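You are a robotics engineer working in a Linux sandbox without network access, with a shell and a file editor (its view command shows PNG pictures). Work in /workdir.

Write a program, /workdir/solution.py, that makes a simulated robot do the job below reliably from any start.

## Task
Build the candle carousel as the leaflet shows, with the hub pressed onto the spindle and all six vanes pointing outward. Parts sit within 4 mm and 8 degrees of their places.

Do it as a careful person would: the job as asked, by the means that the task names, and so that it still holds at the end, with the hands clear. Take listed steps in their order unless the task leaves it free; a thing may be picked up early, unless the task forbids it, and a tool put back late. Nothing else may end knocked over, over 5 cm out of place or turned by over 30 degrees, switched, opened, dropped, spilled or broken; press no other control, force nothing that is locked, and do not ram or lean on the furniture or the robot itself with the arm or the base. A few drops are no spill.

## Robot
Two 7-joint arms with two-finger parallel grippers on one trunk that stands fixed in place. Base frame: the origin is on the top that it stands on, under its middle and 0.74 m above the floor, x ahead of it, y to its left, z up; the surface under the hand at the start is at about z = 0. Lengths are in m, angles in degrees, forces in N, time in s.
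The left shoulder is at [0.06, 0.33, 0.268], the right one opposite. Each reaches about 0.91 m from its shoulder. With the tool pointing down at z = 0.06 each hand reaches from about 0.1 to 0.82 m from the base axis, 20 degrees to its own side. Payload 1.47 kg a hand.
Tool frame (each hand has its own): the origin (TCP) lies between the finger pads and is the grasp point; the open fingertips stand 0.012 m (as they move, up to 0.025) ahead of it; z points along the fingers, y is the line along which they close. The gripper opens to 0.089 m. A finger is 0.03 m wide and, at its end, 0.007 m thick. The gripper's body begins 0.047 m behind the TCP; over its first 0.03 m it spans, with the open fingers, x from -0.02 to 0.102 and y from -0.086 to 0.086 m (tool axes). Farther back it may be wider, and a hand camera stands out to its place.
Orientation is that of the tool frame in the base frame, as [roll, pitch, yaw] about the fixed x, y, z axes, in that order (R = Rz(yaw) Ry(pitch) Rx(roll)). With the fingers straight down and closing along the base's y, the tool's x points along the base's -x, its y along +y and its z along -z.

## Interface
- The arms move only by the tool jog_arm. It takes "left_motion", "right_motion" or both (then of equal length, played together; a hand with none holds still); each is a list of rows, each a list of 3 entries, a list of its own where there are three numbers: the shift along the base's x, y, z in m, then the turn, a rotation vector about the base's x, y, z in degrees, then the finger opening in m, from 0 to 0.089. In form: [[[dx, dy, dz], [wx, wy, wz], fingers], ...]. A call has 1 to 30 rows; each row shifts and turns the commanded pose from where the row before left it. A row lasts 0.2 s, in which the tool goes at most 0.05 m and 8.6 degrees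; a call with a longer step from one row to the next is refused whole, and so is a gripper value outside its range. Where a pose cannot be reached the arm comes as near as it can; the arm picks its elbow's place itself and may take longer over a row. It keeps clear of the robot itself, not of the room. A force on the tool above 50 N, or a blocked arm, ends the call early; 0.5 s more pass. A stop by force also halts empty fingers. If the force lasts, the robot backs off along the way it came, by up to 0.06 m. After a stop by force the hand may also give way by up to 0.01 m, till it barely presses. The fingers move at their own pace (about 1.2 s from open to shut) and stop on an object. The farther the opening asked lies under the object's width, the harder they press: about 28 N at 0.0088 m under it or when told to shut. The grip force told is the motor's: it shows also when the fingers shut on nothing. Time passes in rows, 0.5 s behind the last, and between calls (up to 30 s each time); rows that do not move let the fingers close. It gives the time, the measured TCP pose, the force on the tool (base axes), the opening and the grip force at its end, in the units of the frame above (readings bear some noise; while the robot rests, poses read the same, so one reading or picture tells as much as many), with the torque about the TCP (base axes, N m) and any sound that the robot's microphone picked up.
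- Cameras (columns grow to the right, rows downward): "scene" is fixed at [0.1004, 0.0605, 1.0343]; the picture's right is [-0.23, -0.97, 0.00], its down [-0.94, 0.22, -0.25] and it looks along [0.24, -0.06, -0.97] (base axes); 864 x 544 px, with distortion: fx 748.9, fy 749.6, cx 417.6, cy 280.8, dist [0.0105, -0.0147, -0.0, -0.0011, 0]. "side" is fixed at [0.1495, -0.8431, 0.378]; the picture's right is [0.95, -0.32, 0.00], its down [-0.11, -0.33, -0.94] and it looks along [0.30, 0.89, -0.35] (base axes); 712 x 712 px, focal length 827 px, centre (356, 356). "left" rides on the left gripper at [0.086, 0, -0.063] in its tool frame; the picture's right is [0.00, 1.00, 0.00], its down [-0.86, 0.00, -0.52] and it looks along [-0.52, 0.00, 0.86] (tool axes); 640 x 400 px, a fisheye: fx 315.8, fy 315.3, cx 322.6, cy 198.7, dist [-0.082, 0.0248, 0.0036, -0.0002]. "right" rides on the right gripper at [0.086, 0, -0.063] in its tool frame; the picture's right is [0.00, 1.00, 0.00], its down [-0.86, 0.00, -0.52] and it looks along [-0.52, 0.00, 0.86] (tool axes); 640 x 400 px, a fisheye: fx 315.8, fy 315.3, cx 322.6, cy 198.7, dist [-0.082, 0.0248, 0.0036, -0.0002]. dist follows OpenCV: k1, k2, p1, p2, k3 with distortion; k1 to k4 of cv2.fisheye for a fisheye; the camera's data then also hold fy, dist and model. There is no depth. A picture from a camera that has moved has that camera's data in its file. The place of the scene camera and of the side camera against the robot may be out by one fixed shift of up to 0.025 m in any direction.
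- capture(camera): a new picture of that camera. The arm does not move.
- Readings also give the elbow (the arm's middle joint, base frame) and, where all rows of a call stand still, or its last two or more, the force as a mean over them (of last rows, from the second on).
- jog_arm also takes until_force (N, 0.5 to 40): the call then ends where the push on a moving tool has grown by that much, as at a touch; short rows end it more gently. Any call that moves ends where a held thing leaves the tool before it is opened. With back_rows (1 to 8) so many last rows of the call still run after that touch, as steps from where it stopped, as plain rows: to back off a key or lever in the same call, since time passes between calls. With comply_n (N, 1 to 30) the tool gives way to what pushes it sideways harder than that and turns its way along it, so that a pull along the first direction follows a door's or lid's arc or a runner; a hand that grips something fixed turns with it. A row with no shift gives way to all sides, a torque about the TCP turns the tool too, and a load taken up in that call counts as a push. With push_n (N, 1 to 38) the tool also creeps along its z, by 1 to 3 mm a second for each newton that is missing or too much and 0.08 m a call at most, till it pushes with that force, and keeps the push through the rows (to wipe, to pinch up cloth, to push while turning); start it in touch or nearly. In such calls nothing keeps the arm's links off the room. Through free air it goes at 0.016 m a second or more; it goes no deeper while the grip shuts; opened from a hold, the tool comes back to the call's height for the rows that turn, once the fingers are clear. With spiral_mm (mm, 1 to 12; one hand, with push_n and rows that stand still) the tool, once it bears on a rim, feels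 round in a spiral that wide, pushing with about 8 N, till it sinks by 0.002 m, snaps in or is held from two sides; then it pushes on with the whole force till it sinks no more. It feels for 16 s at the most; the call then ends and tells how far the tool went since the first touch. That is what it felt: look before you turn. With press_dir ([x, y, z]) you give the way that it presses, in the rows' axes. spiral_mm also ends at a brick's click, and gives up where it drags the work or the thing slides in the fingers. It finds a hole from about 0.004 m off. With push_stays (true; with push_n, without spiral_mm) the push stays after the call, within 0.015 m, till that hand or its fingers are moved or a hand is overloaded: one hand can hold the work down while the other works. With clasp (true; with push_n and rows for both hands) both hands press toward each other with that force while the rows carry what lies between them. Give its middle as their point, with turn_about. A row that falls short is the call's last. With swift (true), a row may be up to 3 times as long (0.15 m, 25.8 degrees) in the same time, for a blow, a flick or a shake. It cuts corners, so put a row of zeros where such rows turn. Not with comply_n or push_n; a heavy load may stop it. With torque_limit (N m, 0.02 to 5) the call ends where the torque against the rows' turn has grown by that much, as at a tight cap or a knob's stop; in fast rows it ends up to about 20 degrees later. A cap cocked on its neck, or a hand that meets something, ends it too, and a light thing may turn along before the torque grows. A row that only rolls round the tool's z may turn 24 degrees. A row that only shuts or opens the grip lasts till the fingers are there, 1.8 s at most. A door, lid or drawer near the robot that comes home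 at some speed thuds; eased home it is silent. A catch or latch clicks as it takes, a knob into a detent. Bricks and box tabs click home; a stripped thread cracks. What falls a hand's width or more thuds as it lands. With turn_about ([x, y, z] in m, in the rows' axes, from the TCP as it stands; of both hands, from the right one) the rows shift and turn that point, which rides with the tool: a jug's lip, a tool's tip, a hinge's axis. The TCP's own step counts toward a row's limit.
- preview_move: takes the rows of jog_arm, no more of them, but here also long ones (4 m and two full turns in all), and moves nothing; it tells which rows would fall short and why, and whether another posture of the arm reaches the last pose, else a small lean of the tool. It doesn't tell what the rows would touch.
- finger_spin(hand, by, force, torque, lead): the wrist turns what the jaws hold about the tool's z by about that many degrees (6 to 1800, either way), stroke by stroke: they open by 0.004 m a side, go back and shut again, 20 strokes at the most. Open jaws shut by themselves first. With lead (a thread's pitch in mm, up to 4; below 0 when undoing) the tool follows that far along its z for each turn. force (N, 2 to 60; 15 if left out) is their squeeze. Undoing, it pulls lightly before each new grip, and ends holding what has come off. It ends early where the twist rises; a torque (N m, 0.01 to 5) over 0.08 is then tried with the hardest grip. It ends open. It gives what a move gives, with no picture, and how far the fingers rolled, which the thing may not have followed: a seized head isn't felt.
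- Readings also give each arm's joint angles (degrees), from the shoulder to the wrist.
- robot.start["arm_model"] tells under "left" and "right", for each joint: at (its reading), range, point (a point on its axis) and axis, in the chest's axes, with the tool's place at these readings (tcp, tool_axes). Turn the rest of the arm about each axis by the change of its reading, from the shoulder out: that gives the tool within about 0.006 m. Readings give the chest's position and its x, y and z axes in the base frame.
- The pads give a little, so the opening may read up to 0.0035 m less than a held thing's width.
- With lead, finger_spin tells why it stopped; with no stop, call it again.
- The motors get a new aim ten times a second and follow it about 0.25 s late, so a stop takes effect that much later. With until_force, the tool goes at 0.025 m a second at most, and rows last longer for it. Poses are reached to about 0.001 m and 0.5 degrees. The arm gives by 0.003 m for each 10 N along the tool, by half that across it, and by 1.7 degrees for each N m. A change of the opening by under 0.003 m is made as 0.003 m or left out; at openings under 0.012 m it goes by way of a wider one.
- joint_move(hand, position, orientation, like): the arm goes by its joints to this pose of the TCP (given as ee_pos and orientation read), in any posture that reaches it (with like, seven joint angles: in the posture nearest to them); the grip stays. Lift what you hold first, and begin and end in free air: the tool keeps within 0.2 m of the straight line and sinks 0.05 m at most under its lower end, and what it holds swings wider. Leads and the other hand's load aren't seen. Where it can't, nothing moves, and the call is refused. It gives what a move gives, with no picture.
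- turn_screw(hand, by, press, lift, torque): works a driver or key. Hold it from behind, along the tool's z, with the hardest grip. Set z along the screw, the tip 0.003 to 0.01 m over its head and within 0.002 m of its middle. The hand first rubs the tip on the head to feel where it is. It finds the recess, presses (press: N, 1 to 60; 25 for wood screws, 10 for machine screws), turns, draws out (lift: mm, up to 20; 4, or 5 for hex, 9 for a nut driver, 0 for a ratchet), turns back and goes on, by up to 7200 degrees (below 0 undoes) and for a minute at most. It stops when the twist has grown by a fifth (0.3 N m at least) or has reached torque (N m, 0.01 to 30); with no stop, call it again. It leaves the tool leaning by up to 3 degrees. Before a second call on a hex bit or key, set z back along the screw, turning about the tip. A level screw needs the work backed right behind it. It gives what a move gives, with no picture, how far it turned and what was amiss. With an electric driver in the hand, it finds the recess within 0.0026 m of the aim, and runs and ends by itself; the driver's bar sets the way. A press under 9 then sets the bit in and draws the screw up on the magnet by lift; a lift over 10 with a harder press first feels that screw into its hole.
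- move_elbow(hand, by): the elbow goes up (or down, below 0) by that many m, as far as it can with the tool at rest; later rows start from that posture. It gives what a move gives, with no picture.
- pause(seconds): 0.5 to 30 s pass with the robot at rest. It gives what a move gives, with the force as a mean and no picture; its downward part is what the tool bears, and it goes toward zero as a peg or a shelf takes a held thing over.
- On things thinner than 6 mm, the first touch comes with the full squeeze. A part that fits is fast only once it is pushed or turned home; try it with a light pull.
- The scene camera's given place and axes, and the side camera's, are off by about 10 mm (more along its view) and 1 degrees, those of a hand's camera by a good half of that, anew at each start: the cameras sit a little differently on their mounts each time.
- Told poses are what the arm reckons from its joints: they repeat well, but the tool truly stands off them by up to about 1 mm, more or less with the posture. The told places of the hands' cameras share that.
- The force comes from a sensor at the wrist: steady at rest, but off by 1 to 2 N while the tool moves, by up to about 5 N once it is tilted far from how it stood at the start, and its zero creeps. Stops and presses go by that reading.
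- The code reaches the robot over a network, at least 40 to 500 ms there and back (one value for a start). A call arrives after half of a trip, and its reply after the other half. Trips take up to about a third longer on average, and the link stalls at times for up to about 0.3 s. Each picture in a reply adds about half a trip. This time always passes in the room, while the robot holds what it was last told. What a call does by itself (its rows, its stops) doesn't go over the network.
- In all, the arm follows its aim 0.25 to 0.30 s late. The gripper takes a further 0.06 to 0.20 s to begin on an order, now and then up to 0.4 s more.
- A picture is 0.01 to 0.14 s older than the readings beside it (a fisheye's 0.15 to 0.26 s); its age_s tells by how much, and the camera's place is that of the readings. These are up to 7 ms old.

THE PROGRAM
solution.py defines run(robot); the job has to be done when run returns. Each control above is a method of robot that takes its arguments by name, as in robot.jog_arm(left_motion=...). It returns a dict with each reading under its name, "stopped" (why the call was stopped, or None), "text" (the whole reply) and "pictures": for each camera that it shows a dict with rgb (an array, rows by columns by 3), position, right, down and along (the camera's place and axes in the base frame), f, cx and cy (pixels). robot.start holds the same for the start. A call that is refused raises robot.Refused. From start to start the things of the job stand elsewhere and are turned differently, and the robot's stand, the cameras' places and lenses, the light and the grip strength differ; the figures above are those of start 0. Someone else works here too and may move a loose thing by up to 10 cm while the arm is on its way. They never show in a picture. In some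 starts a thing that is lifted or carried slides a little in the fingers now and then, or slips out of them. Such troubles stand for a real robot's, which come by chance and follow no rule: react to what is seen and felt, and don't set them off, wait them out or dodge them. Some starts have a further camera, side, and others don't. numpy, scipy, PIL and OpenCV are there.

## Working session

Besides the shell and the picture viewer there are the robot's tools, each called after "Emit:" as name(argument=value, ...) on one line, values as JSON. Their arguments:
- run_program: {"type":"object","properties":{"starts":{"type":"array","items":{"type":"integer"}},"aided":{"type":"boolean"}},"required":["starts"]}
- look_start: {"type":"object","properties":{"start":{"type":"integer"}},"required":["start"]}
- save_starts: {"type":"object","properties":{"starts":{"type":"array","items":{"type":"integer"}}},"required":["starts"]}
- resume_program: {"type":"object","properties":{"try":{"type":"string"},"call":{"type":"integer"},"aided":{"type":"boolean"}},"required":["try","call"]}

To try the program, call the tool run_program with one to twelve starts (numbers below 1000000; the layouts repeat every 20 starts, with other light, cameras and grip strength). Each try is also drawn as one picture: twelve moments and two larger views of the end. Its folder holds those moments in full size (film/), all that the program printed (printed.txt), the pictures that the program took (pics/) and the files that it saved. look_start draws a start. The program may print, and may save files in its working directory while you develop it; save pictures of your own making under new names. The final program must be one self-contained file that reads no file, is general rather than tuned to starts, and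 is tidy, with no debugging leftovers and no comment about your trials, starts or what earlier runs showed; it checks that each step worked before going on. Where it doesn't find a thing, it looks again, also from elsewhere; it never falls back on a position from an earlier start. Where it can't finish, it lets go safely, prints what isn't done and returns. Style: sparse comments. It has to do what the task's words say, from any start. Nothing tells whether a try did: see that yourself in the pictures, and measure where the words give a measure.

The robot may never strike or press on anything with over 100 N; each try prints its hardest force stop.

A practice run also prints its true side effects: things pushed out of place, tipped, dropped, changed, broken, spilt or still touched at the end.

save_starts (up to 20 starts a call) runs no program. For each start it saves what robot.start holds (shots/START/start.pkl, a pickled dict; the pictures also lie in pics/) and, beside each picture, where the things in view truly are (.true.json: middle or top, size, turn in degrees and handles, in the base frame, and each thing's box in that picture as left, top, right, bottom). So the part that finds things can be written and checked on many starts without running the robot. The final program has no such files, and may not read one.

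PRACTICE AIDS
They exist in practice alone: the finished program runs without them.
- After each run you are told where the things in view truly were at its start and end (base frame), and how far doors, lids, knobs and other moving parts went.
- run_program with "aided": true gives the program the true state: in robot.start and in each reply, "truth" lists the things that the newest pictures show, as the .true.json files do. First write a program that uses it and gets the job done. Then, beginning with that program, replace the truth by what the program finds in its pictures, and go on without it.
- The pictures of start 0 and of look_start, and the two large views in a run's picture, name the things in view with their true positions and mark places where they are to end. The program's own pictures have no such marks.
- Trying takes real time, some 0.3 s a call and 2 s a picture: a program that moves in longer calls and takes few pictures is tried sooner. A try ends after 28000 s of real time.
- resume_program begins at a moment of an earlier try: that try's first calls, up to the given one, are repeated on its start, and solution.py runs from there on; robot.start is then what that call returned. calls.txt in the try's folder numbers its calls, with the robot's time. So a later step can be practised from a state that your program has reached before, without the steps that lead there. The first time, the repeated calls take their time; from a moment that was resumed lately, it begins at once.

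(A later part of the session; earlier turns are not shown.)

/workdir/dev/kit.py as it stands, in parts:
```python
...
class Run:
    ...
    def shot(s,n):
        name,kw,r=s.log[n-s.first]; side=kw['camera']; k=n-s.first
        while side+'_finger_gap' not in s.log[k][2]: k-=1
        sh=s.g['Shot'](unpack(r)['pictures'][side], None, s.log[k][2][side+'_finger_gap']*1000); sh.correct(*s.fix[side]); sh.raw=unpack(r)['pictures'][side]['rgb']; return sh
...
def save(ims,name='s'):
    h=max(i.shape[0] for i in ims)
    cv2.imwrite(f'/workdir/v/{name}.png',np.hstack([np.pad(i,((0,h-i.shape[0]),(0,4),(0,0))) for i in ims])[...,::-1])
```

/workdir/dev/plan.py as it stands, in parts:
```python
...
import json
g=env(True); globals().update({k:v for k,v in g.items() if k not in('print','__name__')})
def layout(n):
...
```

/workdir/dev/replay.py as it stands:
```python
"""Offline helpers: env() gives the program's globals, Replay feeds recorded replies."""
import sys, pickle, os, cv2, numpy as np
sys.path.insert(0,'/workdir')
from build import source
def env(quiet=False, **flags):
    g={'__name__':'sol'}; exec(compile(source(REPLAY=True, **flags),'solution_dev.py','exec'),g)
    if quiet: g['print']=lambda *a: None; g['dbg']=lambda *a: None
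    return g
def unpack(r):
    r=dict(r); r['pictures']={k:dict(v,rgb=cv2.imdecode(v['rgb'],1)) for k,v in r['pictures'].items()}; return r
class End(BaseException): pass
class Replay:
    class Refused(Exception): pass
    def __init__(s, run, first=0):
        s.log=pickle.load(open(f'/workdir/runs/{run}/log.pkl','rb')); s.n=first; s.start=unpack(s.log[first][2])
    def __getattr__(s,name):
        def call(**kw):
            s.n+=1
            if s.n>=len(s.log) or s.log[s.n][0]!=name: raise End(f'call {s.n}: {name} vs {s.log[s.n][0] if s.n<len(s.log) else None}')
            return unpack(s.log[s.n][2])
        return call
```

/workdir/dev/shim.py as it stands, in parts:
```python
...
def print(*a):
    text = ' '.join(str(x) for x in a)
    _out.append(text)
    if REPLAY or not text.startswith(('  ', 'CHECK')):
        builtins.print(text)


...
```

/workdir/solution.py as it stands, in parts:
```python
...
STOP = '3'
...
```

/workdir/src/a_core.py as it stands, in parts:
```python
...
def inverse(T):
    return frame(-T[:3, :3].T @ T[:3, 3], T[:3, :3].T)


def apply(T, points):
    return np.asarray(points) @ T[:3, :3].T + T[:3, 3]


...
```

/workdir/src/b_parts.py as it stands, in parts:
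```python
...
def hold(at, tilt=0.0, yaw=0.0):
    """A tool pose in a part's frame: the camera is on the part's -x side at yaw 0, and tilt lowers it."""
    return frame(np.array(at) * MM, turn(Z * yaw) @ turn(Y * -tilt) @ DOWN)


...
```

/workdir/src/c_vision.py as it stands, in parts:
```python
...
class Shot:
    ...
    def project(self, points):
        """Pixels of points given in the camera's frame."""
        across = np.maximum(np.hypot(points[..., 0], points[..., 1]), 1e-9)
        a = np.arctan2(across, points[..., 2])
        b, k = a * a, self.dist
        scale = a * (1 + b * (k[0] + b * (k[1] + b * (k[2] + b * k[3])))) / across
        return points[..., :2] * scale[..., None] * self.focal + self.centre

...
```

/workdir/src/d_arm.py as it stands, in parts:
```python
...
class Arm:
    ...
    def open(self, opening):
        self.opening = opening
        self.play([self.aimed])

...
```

View /workdir/v/s.png

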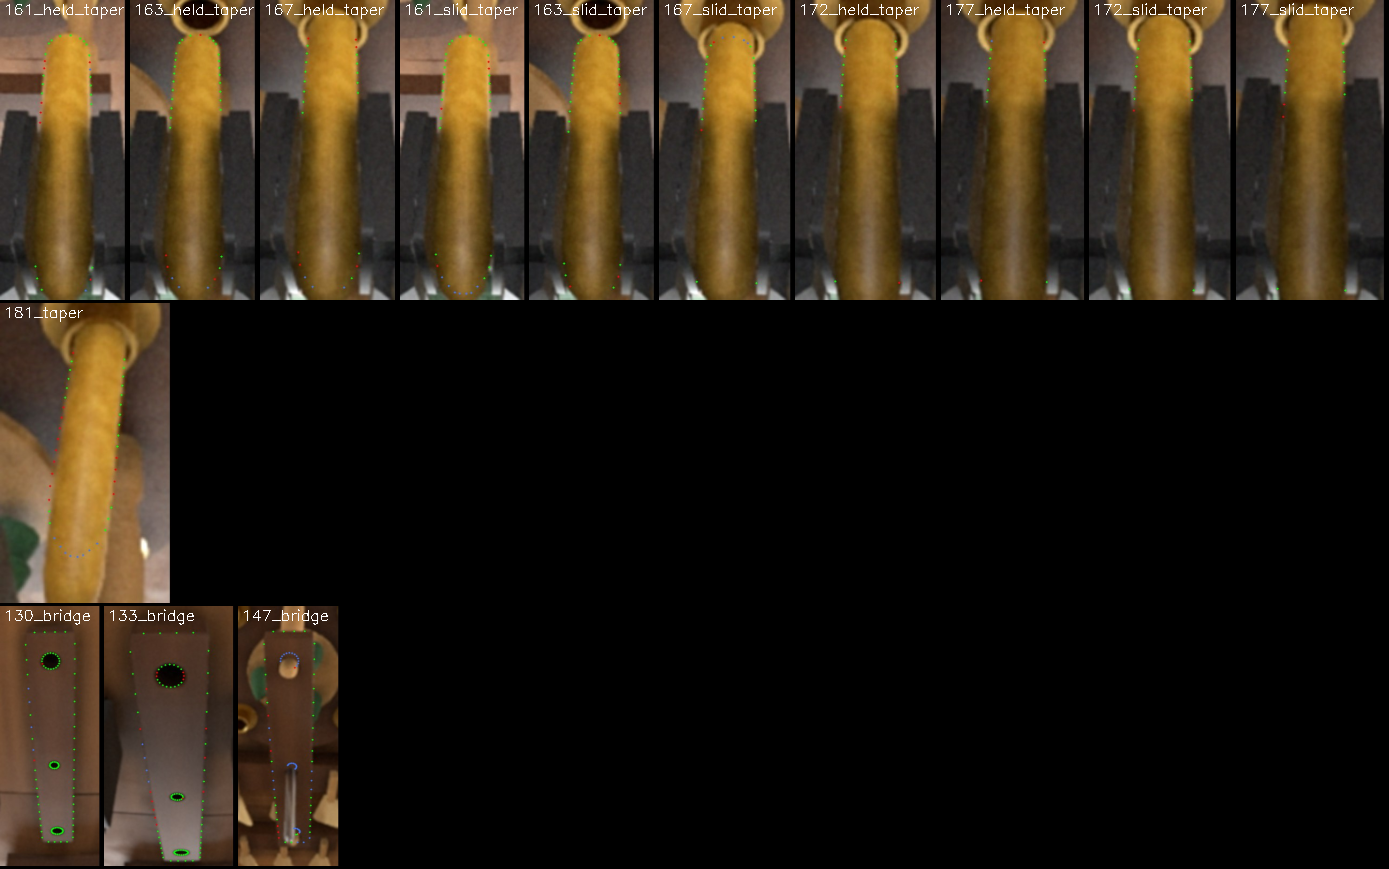

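```bash
cd /workdir && cat > dev/t15.py <<'E'
from kit import *
g=env(True); globals().update({k:v for k,v in g.items() if k not in('print','__name__')})
R=Run(g,'015_start114'); sh=R.shot(163); im=np.clip(sh.raw*1.5,0,255).astype(np.uint8)[60:,200:450]
im=cv2.resize(im,None,fx=2,fy=2,interpolation=cv2.INTER_CUBIC)
for z in (60,66,70):
    V=sh.view@sh.tool@inverse(hold((0,0,z),10)); p=(sh.project(apply(V,np.array([[0,0,0],[0,0,.08]])))-[200,60])*2
    for q in p: cv2.putText(im,f'-{z}',tuple(q.astype(int)),0,0.4,(0,255,255),1)
save([im])
E
cd dev && python3 t15.py
```

```text
(no output)
```

View /workdir/v/s.png

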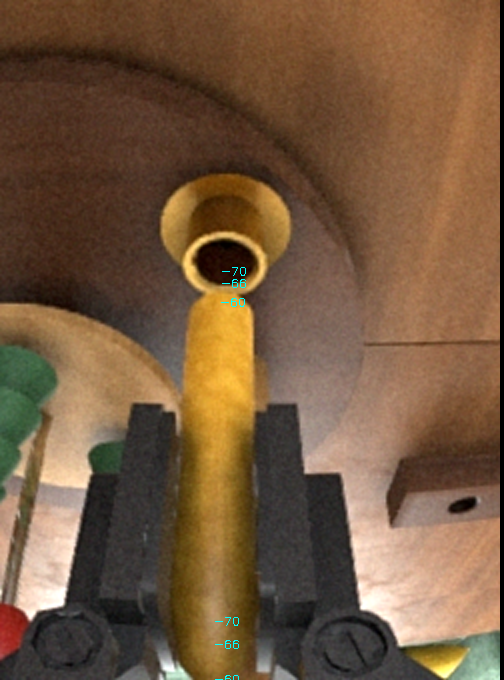

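```bash
cd /workdir && cat > dev/t16.py <<'E'
"""Records the in-hand cases of a run by replay."""
from kit import *
cases=[]
for run in sys.argv[1:]:
    g=env(True,STOP='3'); mh=g['match_held']; rp=Replay(run)
    def spy(kind,grip,shot,others):
        cases.append((run,rp.n,kind.name,grip,others)); return mh(kind,grip,shot,others)
    g['match_held']=spy; g['checkpoint']=lambda job: job.robot.pause()
    try: g['_run'](rp)
    except (End,RuntimeError) as e: print(run,rp.n,e)
pickle.dump(cases,open('held.pkl','wb')); print(len(cases))
E
cd dev && time python3 t16.py 015_start111 015_start114 015_start117 015_start119 015_start120
```

```text
015_start111 413 dev stop
015_start114 388 dev stop
015_start117 416 dev stop
015_start119 426 dev stop
015_start120 429 dev stop
128
real	3m28.542s
user	3m25.036s
sys	0m4.393s
```

```bash
cd /workdir; wc -l src/*.py dev/shim.py; cat src/a_core.py src/b_parts.py
```

```text
  179 src/a_core.py
  220 src/b_parts.py
  181 src/c_vision.py
  129 src/d_arm.py
  125 src/e_world.py
  505 src/f_job.py
  139 dev/shim.py
 1478 total
"""Builds the candle carousel: pillars, tree spindle, bridge, tapers, hub and vanes, in the leaflet's order."""
import cv2
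import numpy as np
from scipy.spatial.transform import Rotation

MM = 0.001
X, Y, Z = np.eye(3)


# ---------------------------------------------------------------- geometry

def frame(at=(0, 0, 0), axes=None):
    T = np.eye(4)
    T[:3, 3] = at
    if axes is not None:
        T[:3, :3] = axes
    return T


def turn(vector):
    """Rotation matrix of a rotation vector in degrees."""
    return cv2.Rodrigues(np.radians(np.asarray(vector, float)))[0]


def turn_of(axes):
    return Rotation.from_matrix(axes).as_rotvec(degrees=True)


def swing(a, b):
    """Rotation vector of the shortest turn from direction a to direction b."""
    axis = np.cross(a, b)
    return unit(axis) * np.degrees(np.arctan2(np.linalg.norm(axis), np.dot(a, b)))


def inverse(T):
    return frame(-T[:3, :3].T @ T[:3, 3], T[:3, :3].T)


def apply(T, points):
    return np.asarray(points) @ T[:3, :3].T + T[:3, 3]


def nudge(x):
    """Frame of a shift x[:3] in mm and a turn x[3:6] in degrees."""
    return frame(np.asarray(x[:3]) * MM, turn(x[3:6]))


def shifted(T, x):
    """T shifted (mm) and turned about its own origin (degrees), both in the base's axes."""
    return frame(T[:3, 3] + np.asarray(x[:3]) * MM, turn(x[3:6]) @ T[:3, :3])


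def offset(A, B):
    """The shift and turn with which shifted takes A to B."""
    return np.r_[(B[:3, 3] - A[:3, 3]) / MM, turn_of(B[:3, :3] @ A[:3, :3].T)]


def spin(angle):
    return frame(axes=turn(Z * angle))


def raised(T, height):
    return frame(Z * height) @ T


def unit(v):
    return v / np.maximum(np.linalg.norm(v, axis=-1, keepdims=True), 1e-12)


def wrap(angle, period=360.0):
    return (angle + period / 2) % period - period / 2


def heading(v):
    return float(np.degrees(np.arctan2(v[1], v[0])))


def level(angle):
    return np.array([np.cos(np.radians(angle)), np.sin(np.radians(angle)), 0.0])


def apart(A, B):
    return float(np.linalg.norm(A[:3, 3] - B[:3, 3]))


def lean(T):
    return float(np.linalg.norm(swing(T[:3, 2], Z)))


# ---------------------------------------------------------------- shapes (given in mm)
# An outline has rows of: point, step along the edge, outward direction, tone.
# A tone weighs how the inside differs from the outside: brighter, yellower, or either way in brightness.

BRIGHT, DARK = (1, 0, 0), (-1, 0, 0)
BRASS, WAX, PALE, WALNUT, RED = (0.8, 0.3, 0), (0, 0.55, 0.3), (0.1, 1.5, 0.25), (0, -1.2, 0.5), (0, -0.4, 0)
BIRCH, EITHER = (0.3, 1.0, 0.3), (0, 0, 1)


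def outline(points, steps, outward, tone):
    return np.column_stack(np.broadcast_arrays(points * MM, steps * MM, outward, np.array(tone, float)))


def circle(radius, z, at=(0, 0), count=24):
    a = np.arange(count) * 2 * np.pi / count
    return np.column_stack([np.cos(a), np.sin(a), 0 * a]) * radius + [*at, z]


def ring(radius, z, tone, at=(0, 0), count=24):
    out = circle(1, 0, count=count)
    return outline(circle(radius, z, at, count), np.cross(Z, out) * 2 * np.pi * radius / count, out, tone)


def line(a, b, outward, tone, count=6):
    a, b = np.array(a, float), np.array(b, float)
    share = (np.arange(count)[:, None] + 0.5) / count
    return outline(a + share * (b - a), (b - a) / count, np.array(outward, float), tone)


def flanks(eye, profile, tone, pitch=5.0):
    """Both silhouette lines of an upright turned shape with a profile of (z, radius) sections."""
    e, rows = eye / MM, []
    for (z0, r0), (z1, r1) in zip(profile, profile[1:]):
        reach = r0 + (r1 - r0) * (e[2] - z0) / (z1 - z0)
        half = np.degrees(np.arccos(np.clip(reach / np.hypot(e[0], e[1]), -1, 1)))
        for out in (level(heading(e) - half), level(heading(e) + half)):
            rows.append(line(out * r0 + Z * z0, out * r1 + Z * z1, out, tone, int(np.ceil((z1 - z0) / pitch))))
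    return np.vstack(rows)


def arc(eye, radius, z, side, tone, count=8, width=65):
    """The stretch of a circle that faces the eye (side 1) or faces away from it (side -1)."""
    out = side * np.array([level(heading(eye) + a) for a in np.linspace(-width, width, count)])
    return outline(out * radius + Z * z, np.cross(Z, out) * radius * np.radians(2 * width) / count, out, tone)


# A solid is convex and has rows of a normal and an offset, with normal . p + offset <= 0 inside.

def block(low, high):
    return np.column_stack([np.vstack([np.eye(3), -np.eye(3)]), np.r_[np.negative(high), low] * MM])


def post(low, high, at=(0, 0)):
    (z0, r0), (z1, r1) = low, high
    normals = circle(1, (r0 - r1) / (z1 - z0), count=14)
    sides = np.column_stack([normals, -(normals @ [*at, z0] + 0.974 * r0) * MM])
    return np.vstack([sides, [0, 0, 1, -z1 * MM], [0, 0, -1, z0 * MM]])


def placed(solids, T):
    back = inverse(T)
    return [solid @ back for solid in solids]


def hidden(eye, points, solids):
    """Which points lie behind one of the solids, seen from the eye."""
    out = np.zeros(len(points), bool)
    for solid in solids:
        start = solid[:, :3] @ eye + solid[:, 3] + 0.3 * MM
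        rate = (points - eye) @ solid[:, :3].T
        cross = -start / np.where(np.abs(rate) < 1e-9, 1e-9, rate)
        enter = np.where(rate <= -1e-9, cross, 0).max(axis=1)
        leave = np.where(rate > -1e-9, cross, 1).min(axis=1)
        out |= enter < np.minimum(leave, 1)
    return out


def balls(points, radius):
    """Rows of a centre and a radius: the room that a thing takes up."""
    return np.column_stack([points, np.full(len(points), radius)]) * MM


def probes(inside, outside, bright=0.0, yellow=0.0):
    """Rows of two points and the weights that scale the step in colour between them to about one."""
    inside, outside = np.broadcast_arrays(np.atleast_2d(inside), np.atleast_2d(outside))
    return np.column_stack([inside * MM, outside * MM, np.tile([bright, yellow], (len(inside), 1))])


def stem_probes(heights, offset, **step):
    return np.vstack([probes([0, 0, z], circle(offset, z, count=4), **step) for z in heights])


# ---------------------------------------------------------------- the hand and the parts

DOWN = np.diag([-1.0, 1.0, -1.0])
MOUNT = frame([0.0863, 0, -0.0631], turn(Y * -31.13) @ turn(Z * 90))


def fingertip(gap):
    """How far the fingertips stand ahead of the TCP at an opening, both in mm."""
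    return np.sqrt(51 ** 2 - (gap / 2 - 10.5) ** 2) - 27.7


def finger_outline(gap):
    tip, rows = fingertip(gap), []
    for s in (-1, 1):
        y = s * (gap / 2 + 0.2)
        rows += [line((-15, y, tip - 22), (-15, y, tip - 3), (0, -s, 0), DARK, 10),
                 line((-12, y, tip + 0.3), (12, y, tip + 0.3), (0, -s, 1), DARK, 10),
                 line((15, y + s * 3, tip - 0.15), (15, y + s * 6, tip - 0.15), Z, DARK, 4),
                 line((15, y + s * 7.1, tip - 9), (15, y + s * 7.1, tip - 1), Y * s, DARK, 6)]
    return np.vstack(rows)


def finger_solids(gap):
    tip, solids = fingertip(gap), []
    for s in (-1, 1):
        for width, inner, outer, end in ((15.5, -0.6, 8.5, tip + 1.5), (12, 0, 17, tip - 6), (19, 1, 26, -14), (19, 1, 50, -28)):
            low, high = sorted([s * (gap / 2 + inner), s * (gap / 2 + outer)])
            solids.append(block((-width, low, -80), (width, high, end)))
    return solids


def hand_boxes(gap):
    """Low and high corners of the boxes that hold the fingers, gripper, camera and wrist."""
    tip, h = fingertip(gap) + 1, gap / 2
    return np.array([[(-15, -h - 7, -22), (15, h + 7, tip)], [(-10, -h - 15, -22), (10, h + 15, tip - 8)],
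                     [(-18, -h - 32, -40), (18, h + 32, -18)], [(-22, -h - 46, -77), (22, h + 46, -40)],
                     [(-48, -58, -130), (48, 58, -77)], [(60, -20, -90), (104, 20, -45)],
                     [(30, -12, -135), (90, 12, -70)], [(-62, -62, -310), (62, 62, -130)]]) * MM


def hold(at, tilt=0.0, yaw=0.0):
    """A tool pose in a part's frame: the camera is on the part's -x side at yaw 0, and tilt lowers it."""
    return frame(np.array(at) * MM, turn(Z * yaw) @ turn(Y * -tilt) @ DOWN)


def lying(z, pitch=90.0):
    return frame(Z * z * MM, turn(Y * pitch))


class Kind:
    rack = []


class Base(Kind):
    name, turns, cell = 'base', range(0, 180, 3), 3
    rests = [frame()]
    spread = (4, 4, 0.5, 0.1, 0.1, 3)
    top, hole, bearing, cup_rim = 22, 62, 32.5, 40
    cups = [level(a)[:2] * 82 for a in (45, 135, 225, 315)]
    edges = np.vstack([ring(102, 22, WALNUT, count=60), ring(8.1, 32.5, BRASS)]
                      + [ring(5.1, 22, DARK, (x, 0), 16) for x in (-62, 62)]
                      + [ring(r, z, BRASS, c) for c in cups for r, z in ((17.05, 25.6), (10.1, 40.1))])
    solids = [post((0, 102), (22, 102))] + [post((22, 10.1), (40, 10.1), c) for c in cups]
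    room = np.vstack([balls(circle(90, 11, count=30), 12), balls(circle(62, 11, count=20), 11)]
                     + [balls([[*c, 28]], 15) for c in cups])
    marks = np.vstack([probes(circle(13, 26, c, 6), circle(23, 22, c, 6), yellow=2) for c in cups]
                      + [probes(circle(5, 32, count=4), circle(16, 22, count=4), yellow=2)]
                      + [probes([x, 0, 22], circle(10, 22, (x, 0), 4), bright=-2) for x in (-62, 62)])

    @staticmethod
    def outline(eye):
        return Base.edges


class Pillar(Kind):
    name, turns, cell = 'pillar', [0], 2
    notch, depth, slack, squeeze = 15, 15, 5, 0
    rests = [frame(Z * 5 * MM)]
    spread = (4, 4, 0.4, 0.2, 0.2, 0)
    width, opening, symmetry = 18, 38, 15
    holds = [hold((0, 0, 157))]
    shaft = [(41, 7.0), (52, 7.6), (68, 8.4), (85, 7.9), (100, 7.4), (116, 6.95), (130, 6.8)]
    solids = [post((0, 4.6), (15, 4.6)), post((15, 9), (35, 9)), post((35, 6.8), (137, 6.8)),
              post((137, 9), (160, 9)), post((160, 3.8), (174, 3.4))]
    room = balls([[0, 0, z] for z in range(6, 172, 11)], 9)
    marks = stem_probes(range(35, 166, 13), 17, yellow=6)

    @staticmethod
    def outline(eye):
        return np.vstack([flanks(eye, [(16, 9), (34, 9)], PALE), flanks(eye, Pillar.shaft, PALE, 8),
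                          flanks(eye, [(138, 9), (159, 9)], PALE, 3), flanks(eye, [(161, 3.95), (171, 3.95), (177, 2.3)], PALE, 3),
                          arc(eye, 9, 15, 1, PALE), arc(eye, 9, 160, -1, PALE, 10), arc(eye, 9, 160, 1, EITHER),
                          arc(eye, 2.3, 177.3, -1, PALE, 4)])


class Taper(Kind):
    name, turns, cell = 'taper', [0], 2
    notch, depth, slack, squeeze = 15, 18, 2, 11.5
    rests = [frame(Z * 4 * MM)]
    spread = (4, 4, 0.4, 0.3, 0.3, 0)
    width, opening, symmetry = 14, 32, 15
    holds = [hold((0, 0, 60), tilt) for tilt in (10, 20, 30)]
    solids = [post((0, 6.8), (68, 6.8)), post((68, 6.8), (79, 2.5))]
    rack = [post((-5, 30), (16, 30))]
    room = balls([[0, 0, z] for z in range(6, 82, 9)], 7)
    marks = stem_probes(range(30, 75, 8), 14, yellow=1.5)

    @staticmethod
    def outline(eye):
        return np.vstack([flanks(eye, [(2, 6.75), (14, 6.95), (66, 6.95), (75, 5.6), (79.5, 2.4)], WAX, 3.5),
                          arc(eye, 6.4, 0.9, 1, WAX, 10), arc(eye, 2, 79.9, -1, WAX, 4)])


class Spindle(Kind):
    name, turns, cell = 'spindle', [0], 2
    notch, depth, slack, squeeze = 15, 26.5, 5, 0
    rests = [frame(Z * 4 * MM)]
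    spread = (4, 4, 0.4, 0.3, 0.3, 0)
    width, opening, symmetry = 5, 30, 15
    length = 220
    holds = [hold((0, 0, 196))]
    solids = [post((29, 44), (35, 44)), post((108, 7.7), (132, 7.7)), post((35, 2.5), (219, 2.5))]
    trees = [post((35, 42), (95, 28))]
    room = np.vstack([balls(circle(36, 34, count=14), 9), balls(circle(27, 58, count=8), 14), balls(circle(27, 82, count=8), 10),
                      balls([[0, 0, z] for z in (112, 128)], 9), balls([[0, 0, z] for z in (3, 15, *range(140, 220, 7))], 4)])
    marks = np.vstack([probes(circle(40, 35, count=16), circle(50, 35, count=16), bright=2, yellow=2),
                       stem_probes((112, 120, 128), 15, yellow=-1.5)])

    @staticmethod
    def outline(eye):
        return np.vstack([arc(eye, 44.7, 30.5, 1, BRIGHT, 20, 80), arc(eye, 44.7, 34, -1, BRIGHT, 20, 80),
                          flanks(eye, [(110, 8), (130, 8)], RED, 2),
                          arc(eye, 7, 108, 1, RED), arc(eye, 7, 132, -1, RED),
                          flanks(eye, [(170, 2.4), (218, 2.4)], EITHER, 4), arc(eye, 2, 219.5, -1, EITHER, 3)])


class Bridge(Kind):
    name, turns, cell = 'bridge', range(0, 180, 3), 2
    notch, depth, slack, squeeze = 180, 60, 5, 0
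    rests = [frame()]
    spread = (4, 4, 0.4, 0.2, 0.2, 4)
    width, opening, symmetry = 22, 44, 180
    holds = [hold((-32, 0, 26))]
    edges = np.vstack([ring(4, 12, DARK, (x, 0), 20) for x in (-62, 62)] + [ring(2.5, 12, DARK, count=16)]
                      + [line((-74, 11 * s, 12), (74, 11 * s, 12), Y * s, WALNUT, 20) for s in (-1, 1)]
                      + [line((76 * s, -9, 12), (76 * s, 9, 12), X * s, WALNUT, 4) for s in (-1, 1)])
    solids = [block((-76, -11, 0), (76, 11, 12))]
    room = balls([[x, y, 6] for x in range(-70, 71, 10) for y in (-5, 5)], 7)
    marks = np.vstack([probes([x, 0, 12], [[x - 9, 0, 12], [x + 9, 0, 12], [x, 7, 12], [x, -7, 12]], bright=-2.5) for x in (-62, 0, 62)]
                      + [probes([x, 5 * s, 12], [x, 20 * s, 6], yellow=-7) for x in (-70, -45, -20, 20, 45, 70) for s in (-1, 1)])

    @staticmethod
    def outline(eye):
        return Bridge.edges


class Hub(Kind):
    name, turns, cell = 'hub', range(0, 60, 6), 2
    notch, depth, slack, squeeze = 60, 23, 5, 0
    rests = [frame()]
    spread = (4, 4, 0.4, 0.2, 0.2, 6)
    width, opening, symmetry = 56, 80, 60
    top, socket = 24, 19
    holds = [hold((0, 0, 24), 0, yaw) for yaw in (0, 20, 40)]
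    edges = np.vstack([ring(28.05, 24, BRIGHT, count=48)]
                      + [line(c + 3.7 * u - 2.6 * v, c + 3.7 * u + 2.6 * v, u, DARK, 3)
                         for a in range(0, 360, 60) for c in [level(a) * 19 + Z * 23.3]
                         for b in range(a, a + 360, 90) for u, v in [(level(b), level(b + 90))]])
    solids = [post((0, 28), (23.2, 28)), post((24, 8.5), (33, 8.5)), post((33, 8.5), (41, 4))]
    room = np.vstack([balls(circle(17, 12, count=10), 13), balls([[0, 0, 32]], 9)])
    marks = np.vstack([probes(circle(19, 23, count=6), circle(19, 24, count=12)[1::2], bright=-1.5),
                       probes(circle(19, 23, count=6), circle(26, 24, count=6), bright=-1.5),
                       probes(circle(24, 24, count=12)[1::2], circle(44, 12, count=12)[1::2], bright=2.5),
                       probes([0, 0, 30], circle(19, 24, count=12)[1::4], yellow=3)])

    @staticmethod
    def outline(eye):
        return Hub.edges


class Vane(Kind):
    """Its frame lies on the peg's axis under the stem, with x toward the blade's tip."""
    name, turns, cell = 'vane', range(0, 360, 5), 3
    notch, depth, slack, squeeze = 360, 15, 5, 0
    rests = [frame(Z * 28 * MM, turn(Y * 2.5))]
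    spread = (4, 4, 1, 1.5, 1.5, 4)
    width, opening, symmetry = 10, 28, 360
    holds = [hold((22, 0, 26.7)), hold((22.5, 0, 27.5), -10), hold((26, 0, 28.3), -20)]
    blade = frame(Z * 5.5 * MM, turn(X * 25))
    solids = [block((-4.5, -5, 0), (41.5, 5, 11))] + placed([block((37, -9, -1), (95, 9, 1))], blade)
    rack = [post((-28, 30), (0, 30))]
    room = np.vstack([balls([[x, 0, 5.5] for x in range(0, 42, 8)], 6), balls([[0, 0, -4], [0, 0, -11]], 4.5),
                      balls(apply(blade, np.array([[48, 0, 0], [62, 7, 0], [62, -7, 0], [76, 11, 0], [76, -11, 0],
                                                   [88, 14, 0], [88, 0, 0], [88, -14, 0]]) * MM) / MM, 8)])
    marks = np.vstack([probes([x, 0, 11], [[x, -15, 9], [x, 15, 9]], bright=2) for x in (0, 10, 20, 30)]
                      + [probes([0, 0, 11], [-15, 0, 9], bright=2)]
                      + [probes([x, s * (w - 5), 5.5 + s * 0.45 * (w - 5)], [x, s * (w + 7), 5.5 + s * 0.45 * w], bright=1.6)
                         for x, w in ((50, 11.5), (65, 14.5), (78, 17), (88, 19)) for s in (-1, 1)]
                      + [probes([91, y, 5.5 + 0.45 * y], [102, y, 5.5 + 0.45 * y], bright=1.6) for y in (-10, 0, 10)])

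    @staticmethod
    def outline(eye):
        e, across, up = eye / MM, Vane.blade[:3, 1], Vane.blade[:3, 2]
        behind, rows = e[0] < -4.5, []
        for s in (-1, 1):
            z = 0 if s * e[1] > 5 else 11
            rows.append(line((-3, 5.05 * s, z), (34, 5.05 * s, z), Y * s + Z * (z - 5.5) / 5.5, BRIGHT, 10))
            face = Z * 5.5 + up * (-0.9 if s * (e - X * 65) @ across > 16 else 0.9)
            rows.append(line(face + X * 39 + across * s * 10.1, face + X * 89 + across * s * 21.6, across * s, BRIGHT, 14))
            if behind and s * e[1] < 5:
                rows += [line((-4.5, 5 * s, 1.5), (-4.5, 5 * s, 9.5), Y * s, BIRCH, 4),
                         line((-3.5, 3.55 * s, -13), (-3.5, 3.55 * s, -3.5), Y * s, BIRCH, 5)]
        face = Z * 5.5 + up * (-0.9 if e[0] > 96 else 0.9)
        rows += [line(face + X * 96.1 - across * 17, face + X * 96.1 + across * 17, X, BRIGHT, 10),
                 line((-4.5, -4, 11), (-4.5, 4, 11), -X, EITHER if behind else BRIGHT, 5), line((41.5, -4, 11), (41.5, 4, 11), X, EITHER, 5)]
        if behind:
            rows += [line((-4.5, -4.5, 0), (-4.5, 4.5, 0), -X, BRIGHT, 4), line((-3.5, -2.5, -14.1), (-3.5, 2.5, -14.1), -X, BIRCH, 6)]
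        return np.vstack(rows)
```

```bash
cd /workdir; cat src/c_vision.py
```

```text
# ---------------------------------------------------------------- pictures

class Shot:
    """A hand camera's picture with its lens, the poses that the robot told and the fingers' opening."""

    def __init__(self, picture, reading, gap):
        raw = picture['rgb'].astype(np.float32)
        self.rgb = cv2.GaussianBlur(raw, (0, 0), 0.6)
        logs = np.log(cv2.GaussianBlur(raw, (0, 0), 1.0) + 6)
        self.tones = np.dstack([logs[..., :2].mean(axis=2), logs @ np.float32([-1, 2, -1])])
        self.focal = np.array([picture['f'], picture.get('fy', picture['f'])])
        self.centre = np.array([picture['cx'], picture['cy']])
        self.dist = np.asarray(picture['dist'], float)
        axes = np.column_stack([picture['right'], picture['down'], picture['along']])
        self.told = frame(picture['position'], Rotation.from_matrix(axes).as_matrix())
        self.reading, self.gap = reading, gap

    def correct(self, told_mount, fix):
        self.tool = self.told @ inverse(told_mount)
        self.fingers = placed(finger_solids(self.gap), self.tool)
        self.pose = self.tool @ MOUNT @ fix
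        self.view = inverse(self.pose)

    def project(self, points):
        """Pixels of points given in the camera's frame."""
        across = np.maximum(np.hypot(points[..., 0], points[..., 1]), 1e-9)
        a = np.arctan2(across, points[..., 2])
        b, k = a * a, self.dist
        scale = a * (1 + b * (k[0] + b * (k[1] + b * (k[2] + b * k[3])))) / across
        return points[..., :2] * scale[..., None] * self.focal + self.centre

    def covers(self, pixels, margin=4):
        height, width = self.rgb.shape[:2]
        u, v = pixels[..., 0], pixels[..., 1]
        return ((u > margin) & (u < width - 1 - margin) & (v > margin) & (v < height - 1 - margin)
                & (np.linalg.norm(pixels - self.centre, axis=-1) < 0.485 * width - margin))

    @staticmethod
    def sample(image, pixels):
        pixels = pixels.astype(np.float32)
        return cv2.remap(image, pixels[..., 0], pixels[..., 1], cv2.INTER_LINEAR, borderMode=cv2.BORDER_REPLICATE)

    def layer(self, grid, z, image):
        """The picture laid onto a grid at one height; not a number where it shows nothing of it."""
        points = grid + Z * z
        pixels = self.project(apply(self.view, points))
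        sparse = points[::3, ::3]
        behind = hidden(self.pose[:3, 3], sparse.reshape(-1, 3), self.fingers).reshape(sparse.shape[:2])
        behind = behind.repeat(3, 0).repeat(3, 1)[:grid.shape[0], :grid.shape[1]]
        out = self.sample(image, pixels)
        out[behind | ~self.covers(pixels)] = np.nan
        return out

    def trace(self, rows, T):
        """Pixels, steps along the edge and outward normals of an outline whose frame is T in the camera's."""
        at = self.project(apply(T, rows[:, :3]))
        along = self.project(apply(T, rows[:, :3] + 0.1 * rows[:, 3:6])) - at
        out = self.project(apply(T, rows[:, :3] + 1e-4 * rows[:, 6:9])) - at
        normal = unit(along)[:, ::-1] * [1, -1]
        span = np.clip(4 * np.linalg.norm(along, axis=1, keepdims=True), 1.0, 3.5)
        return at, unit(along) * span, normal * np.where(np.sum(normal * out, axis=1) < 0, -1, 1)[:, None]

    def slopes(self, at, along, normal, tone, reach):
        """Offsets along each normal, and how steeply the colour falls there as the tone asks."""
        steps = np.arange(-reach - 1.5, reach + 1.6, 0.5)
        path = at[:, None] + steps[:, None] * normal[:, None]
        colour = sum(self.sample(self.rgb, path + k * along[:, None]) for k in (-1, -0.5, 0, 0.5, 1)) / 5
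        mean = colour.mean(axis=1, keepdims=True) + 12
        fall = colour[:, :-4] - colour[:, 4:]
        bright, yellow = fall.sum(axis=2) / mean.sum(axis=2), (fall / mean) @ [-1, 2, -1]
        return steps[2:-2], tone[:, :1] * bright + tone[:, 1:2] * yellow + tone[:, 2:] * np.abs(bright)

    def edges(self, at, along, normal, tone, reach):
        """Offset and contrast of the best edge within reach along each normal."""
        steps, slope = self.slopes(at, along, normal, tone, reach)
        steps, before, middle, after = steps[1:-1], slope[:, :-2], slope[:, 1:-1], slope[:, 2:]
        peaks = np.where((middle >= before) & (middle > after) & (middle > 0), middle, 0)
        best = np.argmax(peaks * np.exp(-0.7 * (steps / reach) ** 2), axis=1)
        i = np.arange(len(at)), best
        bend = np.minimum(before[i] - 2 * middle[i] + after[i], -1e-6)
        return steps[best] + np.clip(0.25 * (before[i] - after[i]) / bend, -0.5, 0.5), peaks[i]


class Fit:
    """Robust least-squares match of outlines to pictures.

    A view is (shot, place, shape, solids): place(x) is the shape's frame in the camera's, shape(eye) is its
    outline and the solids, in its frame, may hide it. x has a prior about zero; a spread of zero fixes it.
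    """

    def __init__(self, views, spread, start=None, reaches=(6, 4, 2.5, 2)):
        self.views, spread = views, np.asarray(spread, float)
        self.x = np.zeros(len(spread)) if start is None else np.array(start, float)
        free = np.flatnonzero(spread)
        # The last unknown lets all edges lie a little out or in, as blur and shading make them.
        prior = np.diag(np.r_[spread[free], 0.15] ** -2.0)
        self.error = spread.copy()
        for reach in reaches:
            self.marks = [self.measure(view, reach) for view in views]
            trust = np.concatenate([mark[3] for mark in self.marks])
            miss = self.misses(self.x)
            slopes = np.column_stack([(self.misses(self.x + 0.01 * e) - miss) / 0.01 for e in np.eye(len(spread))[free]]
                                     + [np.ones(len(miss))])
            step = np.zeros(len(prior))
            for width in np.array([1.0, 0.7, 0.5, 0.45, 0.45, 0.45]) * reach:
                weight = 2.5 * trust / (1 + ((miss + slopes @ step) / width) ** 2) ** 2
                normal = slopes.T @ (slopes * weight[:, None]) + prior
                step = -np.linalg.solve(normal, slopes.T @ (weight * miss) + prior @ np.r_[self.x[free], 0])
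            self.x[free] += step[:-1]
            self.error[free] = np.sqrt(np.diag(np.linalg.inv(normal)))[:-1]
        self.good = (np.abs(miss + slopes @ step) < 1.0) & (trust > 0.3)
        self.count = int(self.good.sum())
        self.score = self.count / max(len(self.good), 20)

    def measure(self, view, reach):
        shot, place, shape, solids = view
        T = place(self.x)
        eye = inverse(T)[:3, 3]
        rows = shape(eye)
        at, along, normal = shot.trace(rows, T)
        seen = np.flatnonzero(shot.covers(at) & ~hidden(eye, rows[:, :3], solids))
        if not len(seen):
            return rows[seen, :3], at[seen], normal[seen], np.zeros(0)
        offset, contrast = shot.edges(at[seen], along[seen], normal[seen], rows[seen, 9:], reach)
        return rows[seen, :3], at[seen] + offset[:, None] * normal[seen], normal[seen], np.clip((contrast - 0.03) / 0.12, 0, 1)

    def misses(self, x):
        return np.concatenate([np.sum((shot.project(apply(place(x), points)) - found) * normal, axis=1)
                               for (shot, place, _, _), (points, found, normal, _) in zip(self.views, self.marks)])


def likeliest(shot, rows, frames, count=3):
    """Indices of the frames (in the camera's) at which an outline best lies on the picture's edges."""
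    scores = []
    for T in frames:
        at, _, normal = shot.trace(rows, T)
        ends = shot.sample(shot.tones, np.stack([at - 2.5 * normal, at + 2.5 * normal], axis=1))
        fall = ends[:, 0] - ends[:, 1]
        slope = np.sum(fall * rows[:, 9:11], axis=1) + rows[:, 11] * np.abs(fall[:, 0])
        scores.append(np.mean(np.clip(slope, -0.1, 0.35) * shot.covers(at)))
    return np.argsort(scores)[::-1][:count]


def search(shots, kind, rest, turns, low, high, count=8, cell=2 * MM):
    """The best-scoring places of a part that rests in a given way between two corners of the table."""
    pad = int(np.ceil(np.abs(apply(rest, kind.marks[:, :6].reshape(-1, 3))[:, :2]).max() * 1.42 / cell)) + 1
    size = np.ceil((np.array(high) - low) / cell).astype(int)
    xs, ys = (low[k] + cell * np.arange(-pad, size[k] + pad) for k in (0, 1))
    grid = np.stack(np.broadcast_arrays(xs[:, None], ys[None], 0.0), axis=-1)
    layers = {}

    def window(k, point, weights):
        key = k, round(point[2] / cell)
        if key not in layers:
            layers[key] = shots[k].layer(grid, key[1] * cell, shots[k].tones)
        if key + weights not in layers:
            layers[key + weights] = layers[key] @ np.float32(weights)
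        i, j = pad + np.round(point[:2] / cell).astype(int)
        return layers[key + weights][i:i + size[0], j:j + size[1]]

    best, best_turn = np.full(size, -1, np.float32), np.zeros(size)
    for angle in turns:
        T = spin(angle) @ rest
        total, seen = np.zeros(size, np.float32), np.zeros(size, np.float32)
        for inside, outside, weights in zip(apply(T, kind.marks[:, :3]), apply(T, kind.marks[:, 3:6]), kind.marks[:, 6:]):
            for k in range(len(shots)):
                step = window(k, inside, tuple(weights)) - window(k, outside, tuple(weights))
                valid = step == step
                np.add(total, np.clip(np.minimum(step, 4 - step), -0.5, 1), out=total, where=valid)
                seen += valid
        score = total / np.maximum(seen, 0.85 * min(len(shots), 2) * len(kind.marks))
        best_turn[score > best] = angle
        best = np.maximum(best, score)
    found = []
    for _ in range(count):
        i, j = np.unravel_index(np.argmax(best), best.shape)
        found.append((float(best[i, j]), frame(grid[i + pad, j + pad]) @ spin(best_turn[i, j]) @ rest))
        best[max(i - 10, 0):i + 11, max(j - 10, 0):j + 11] = -1
    return found
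```

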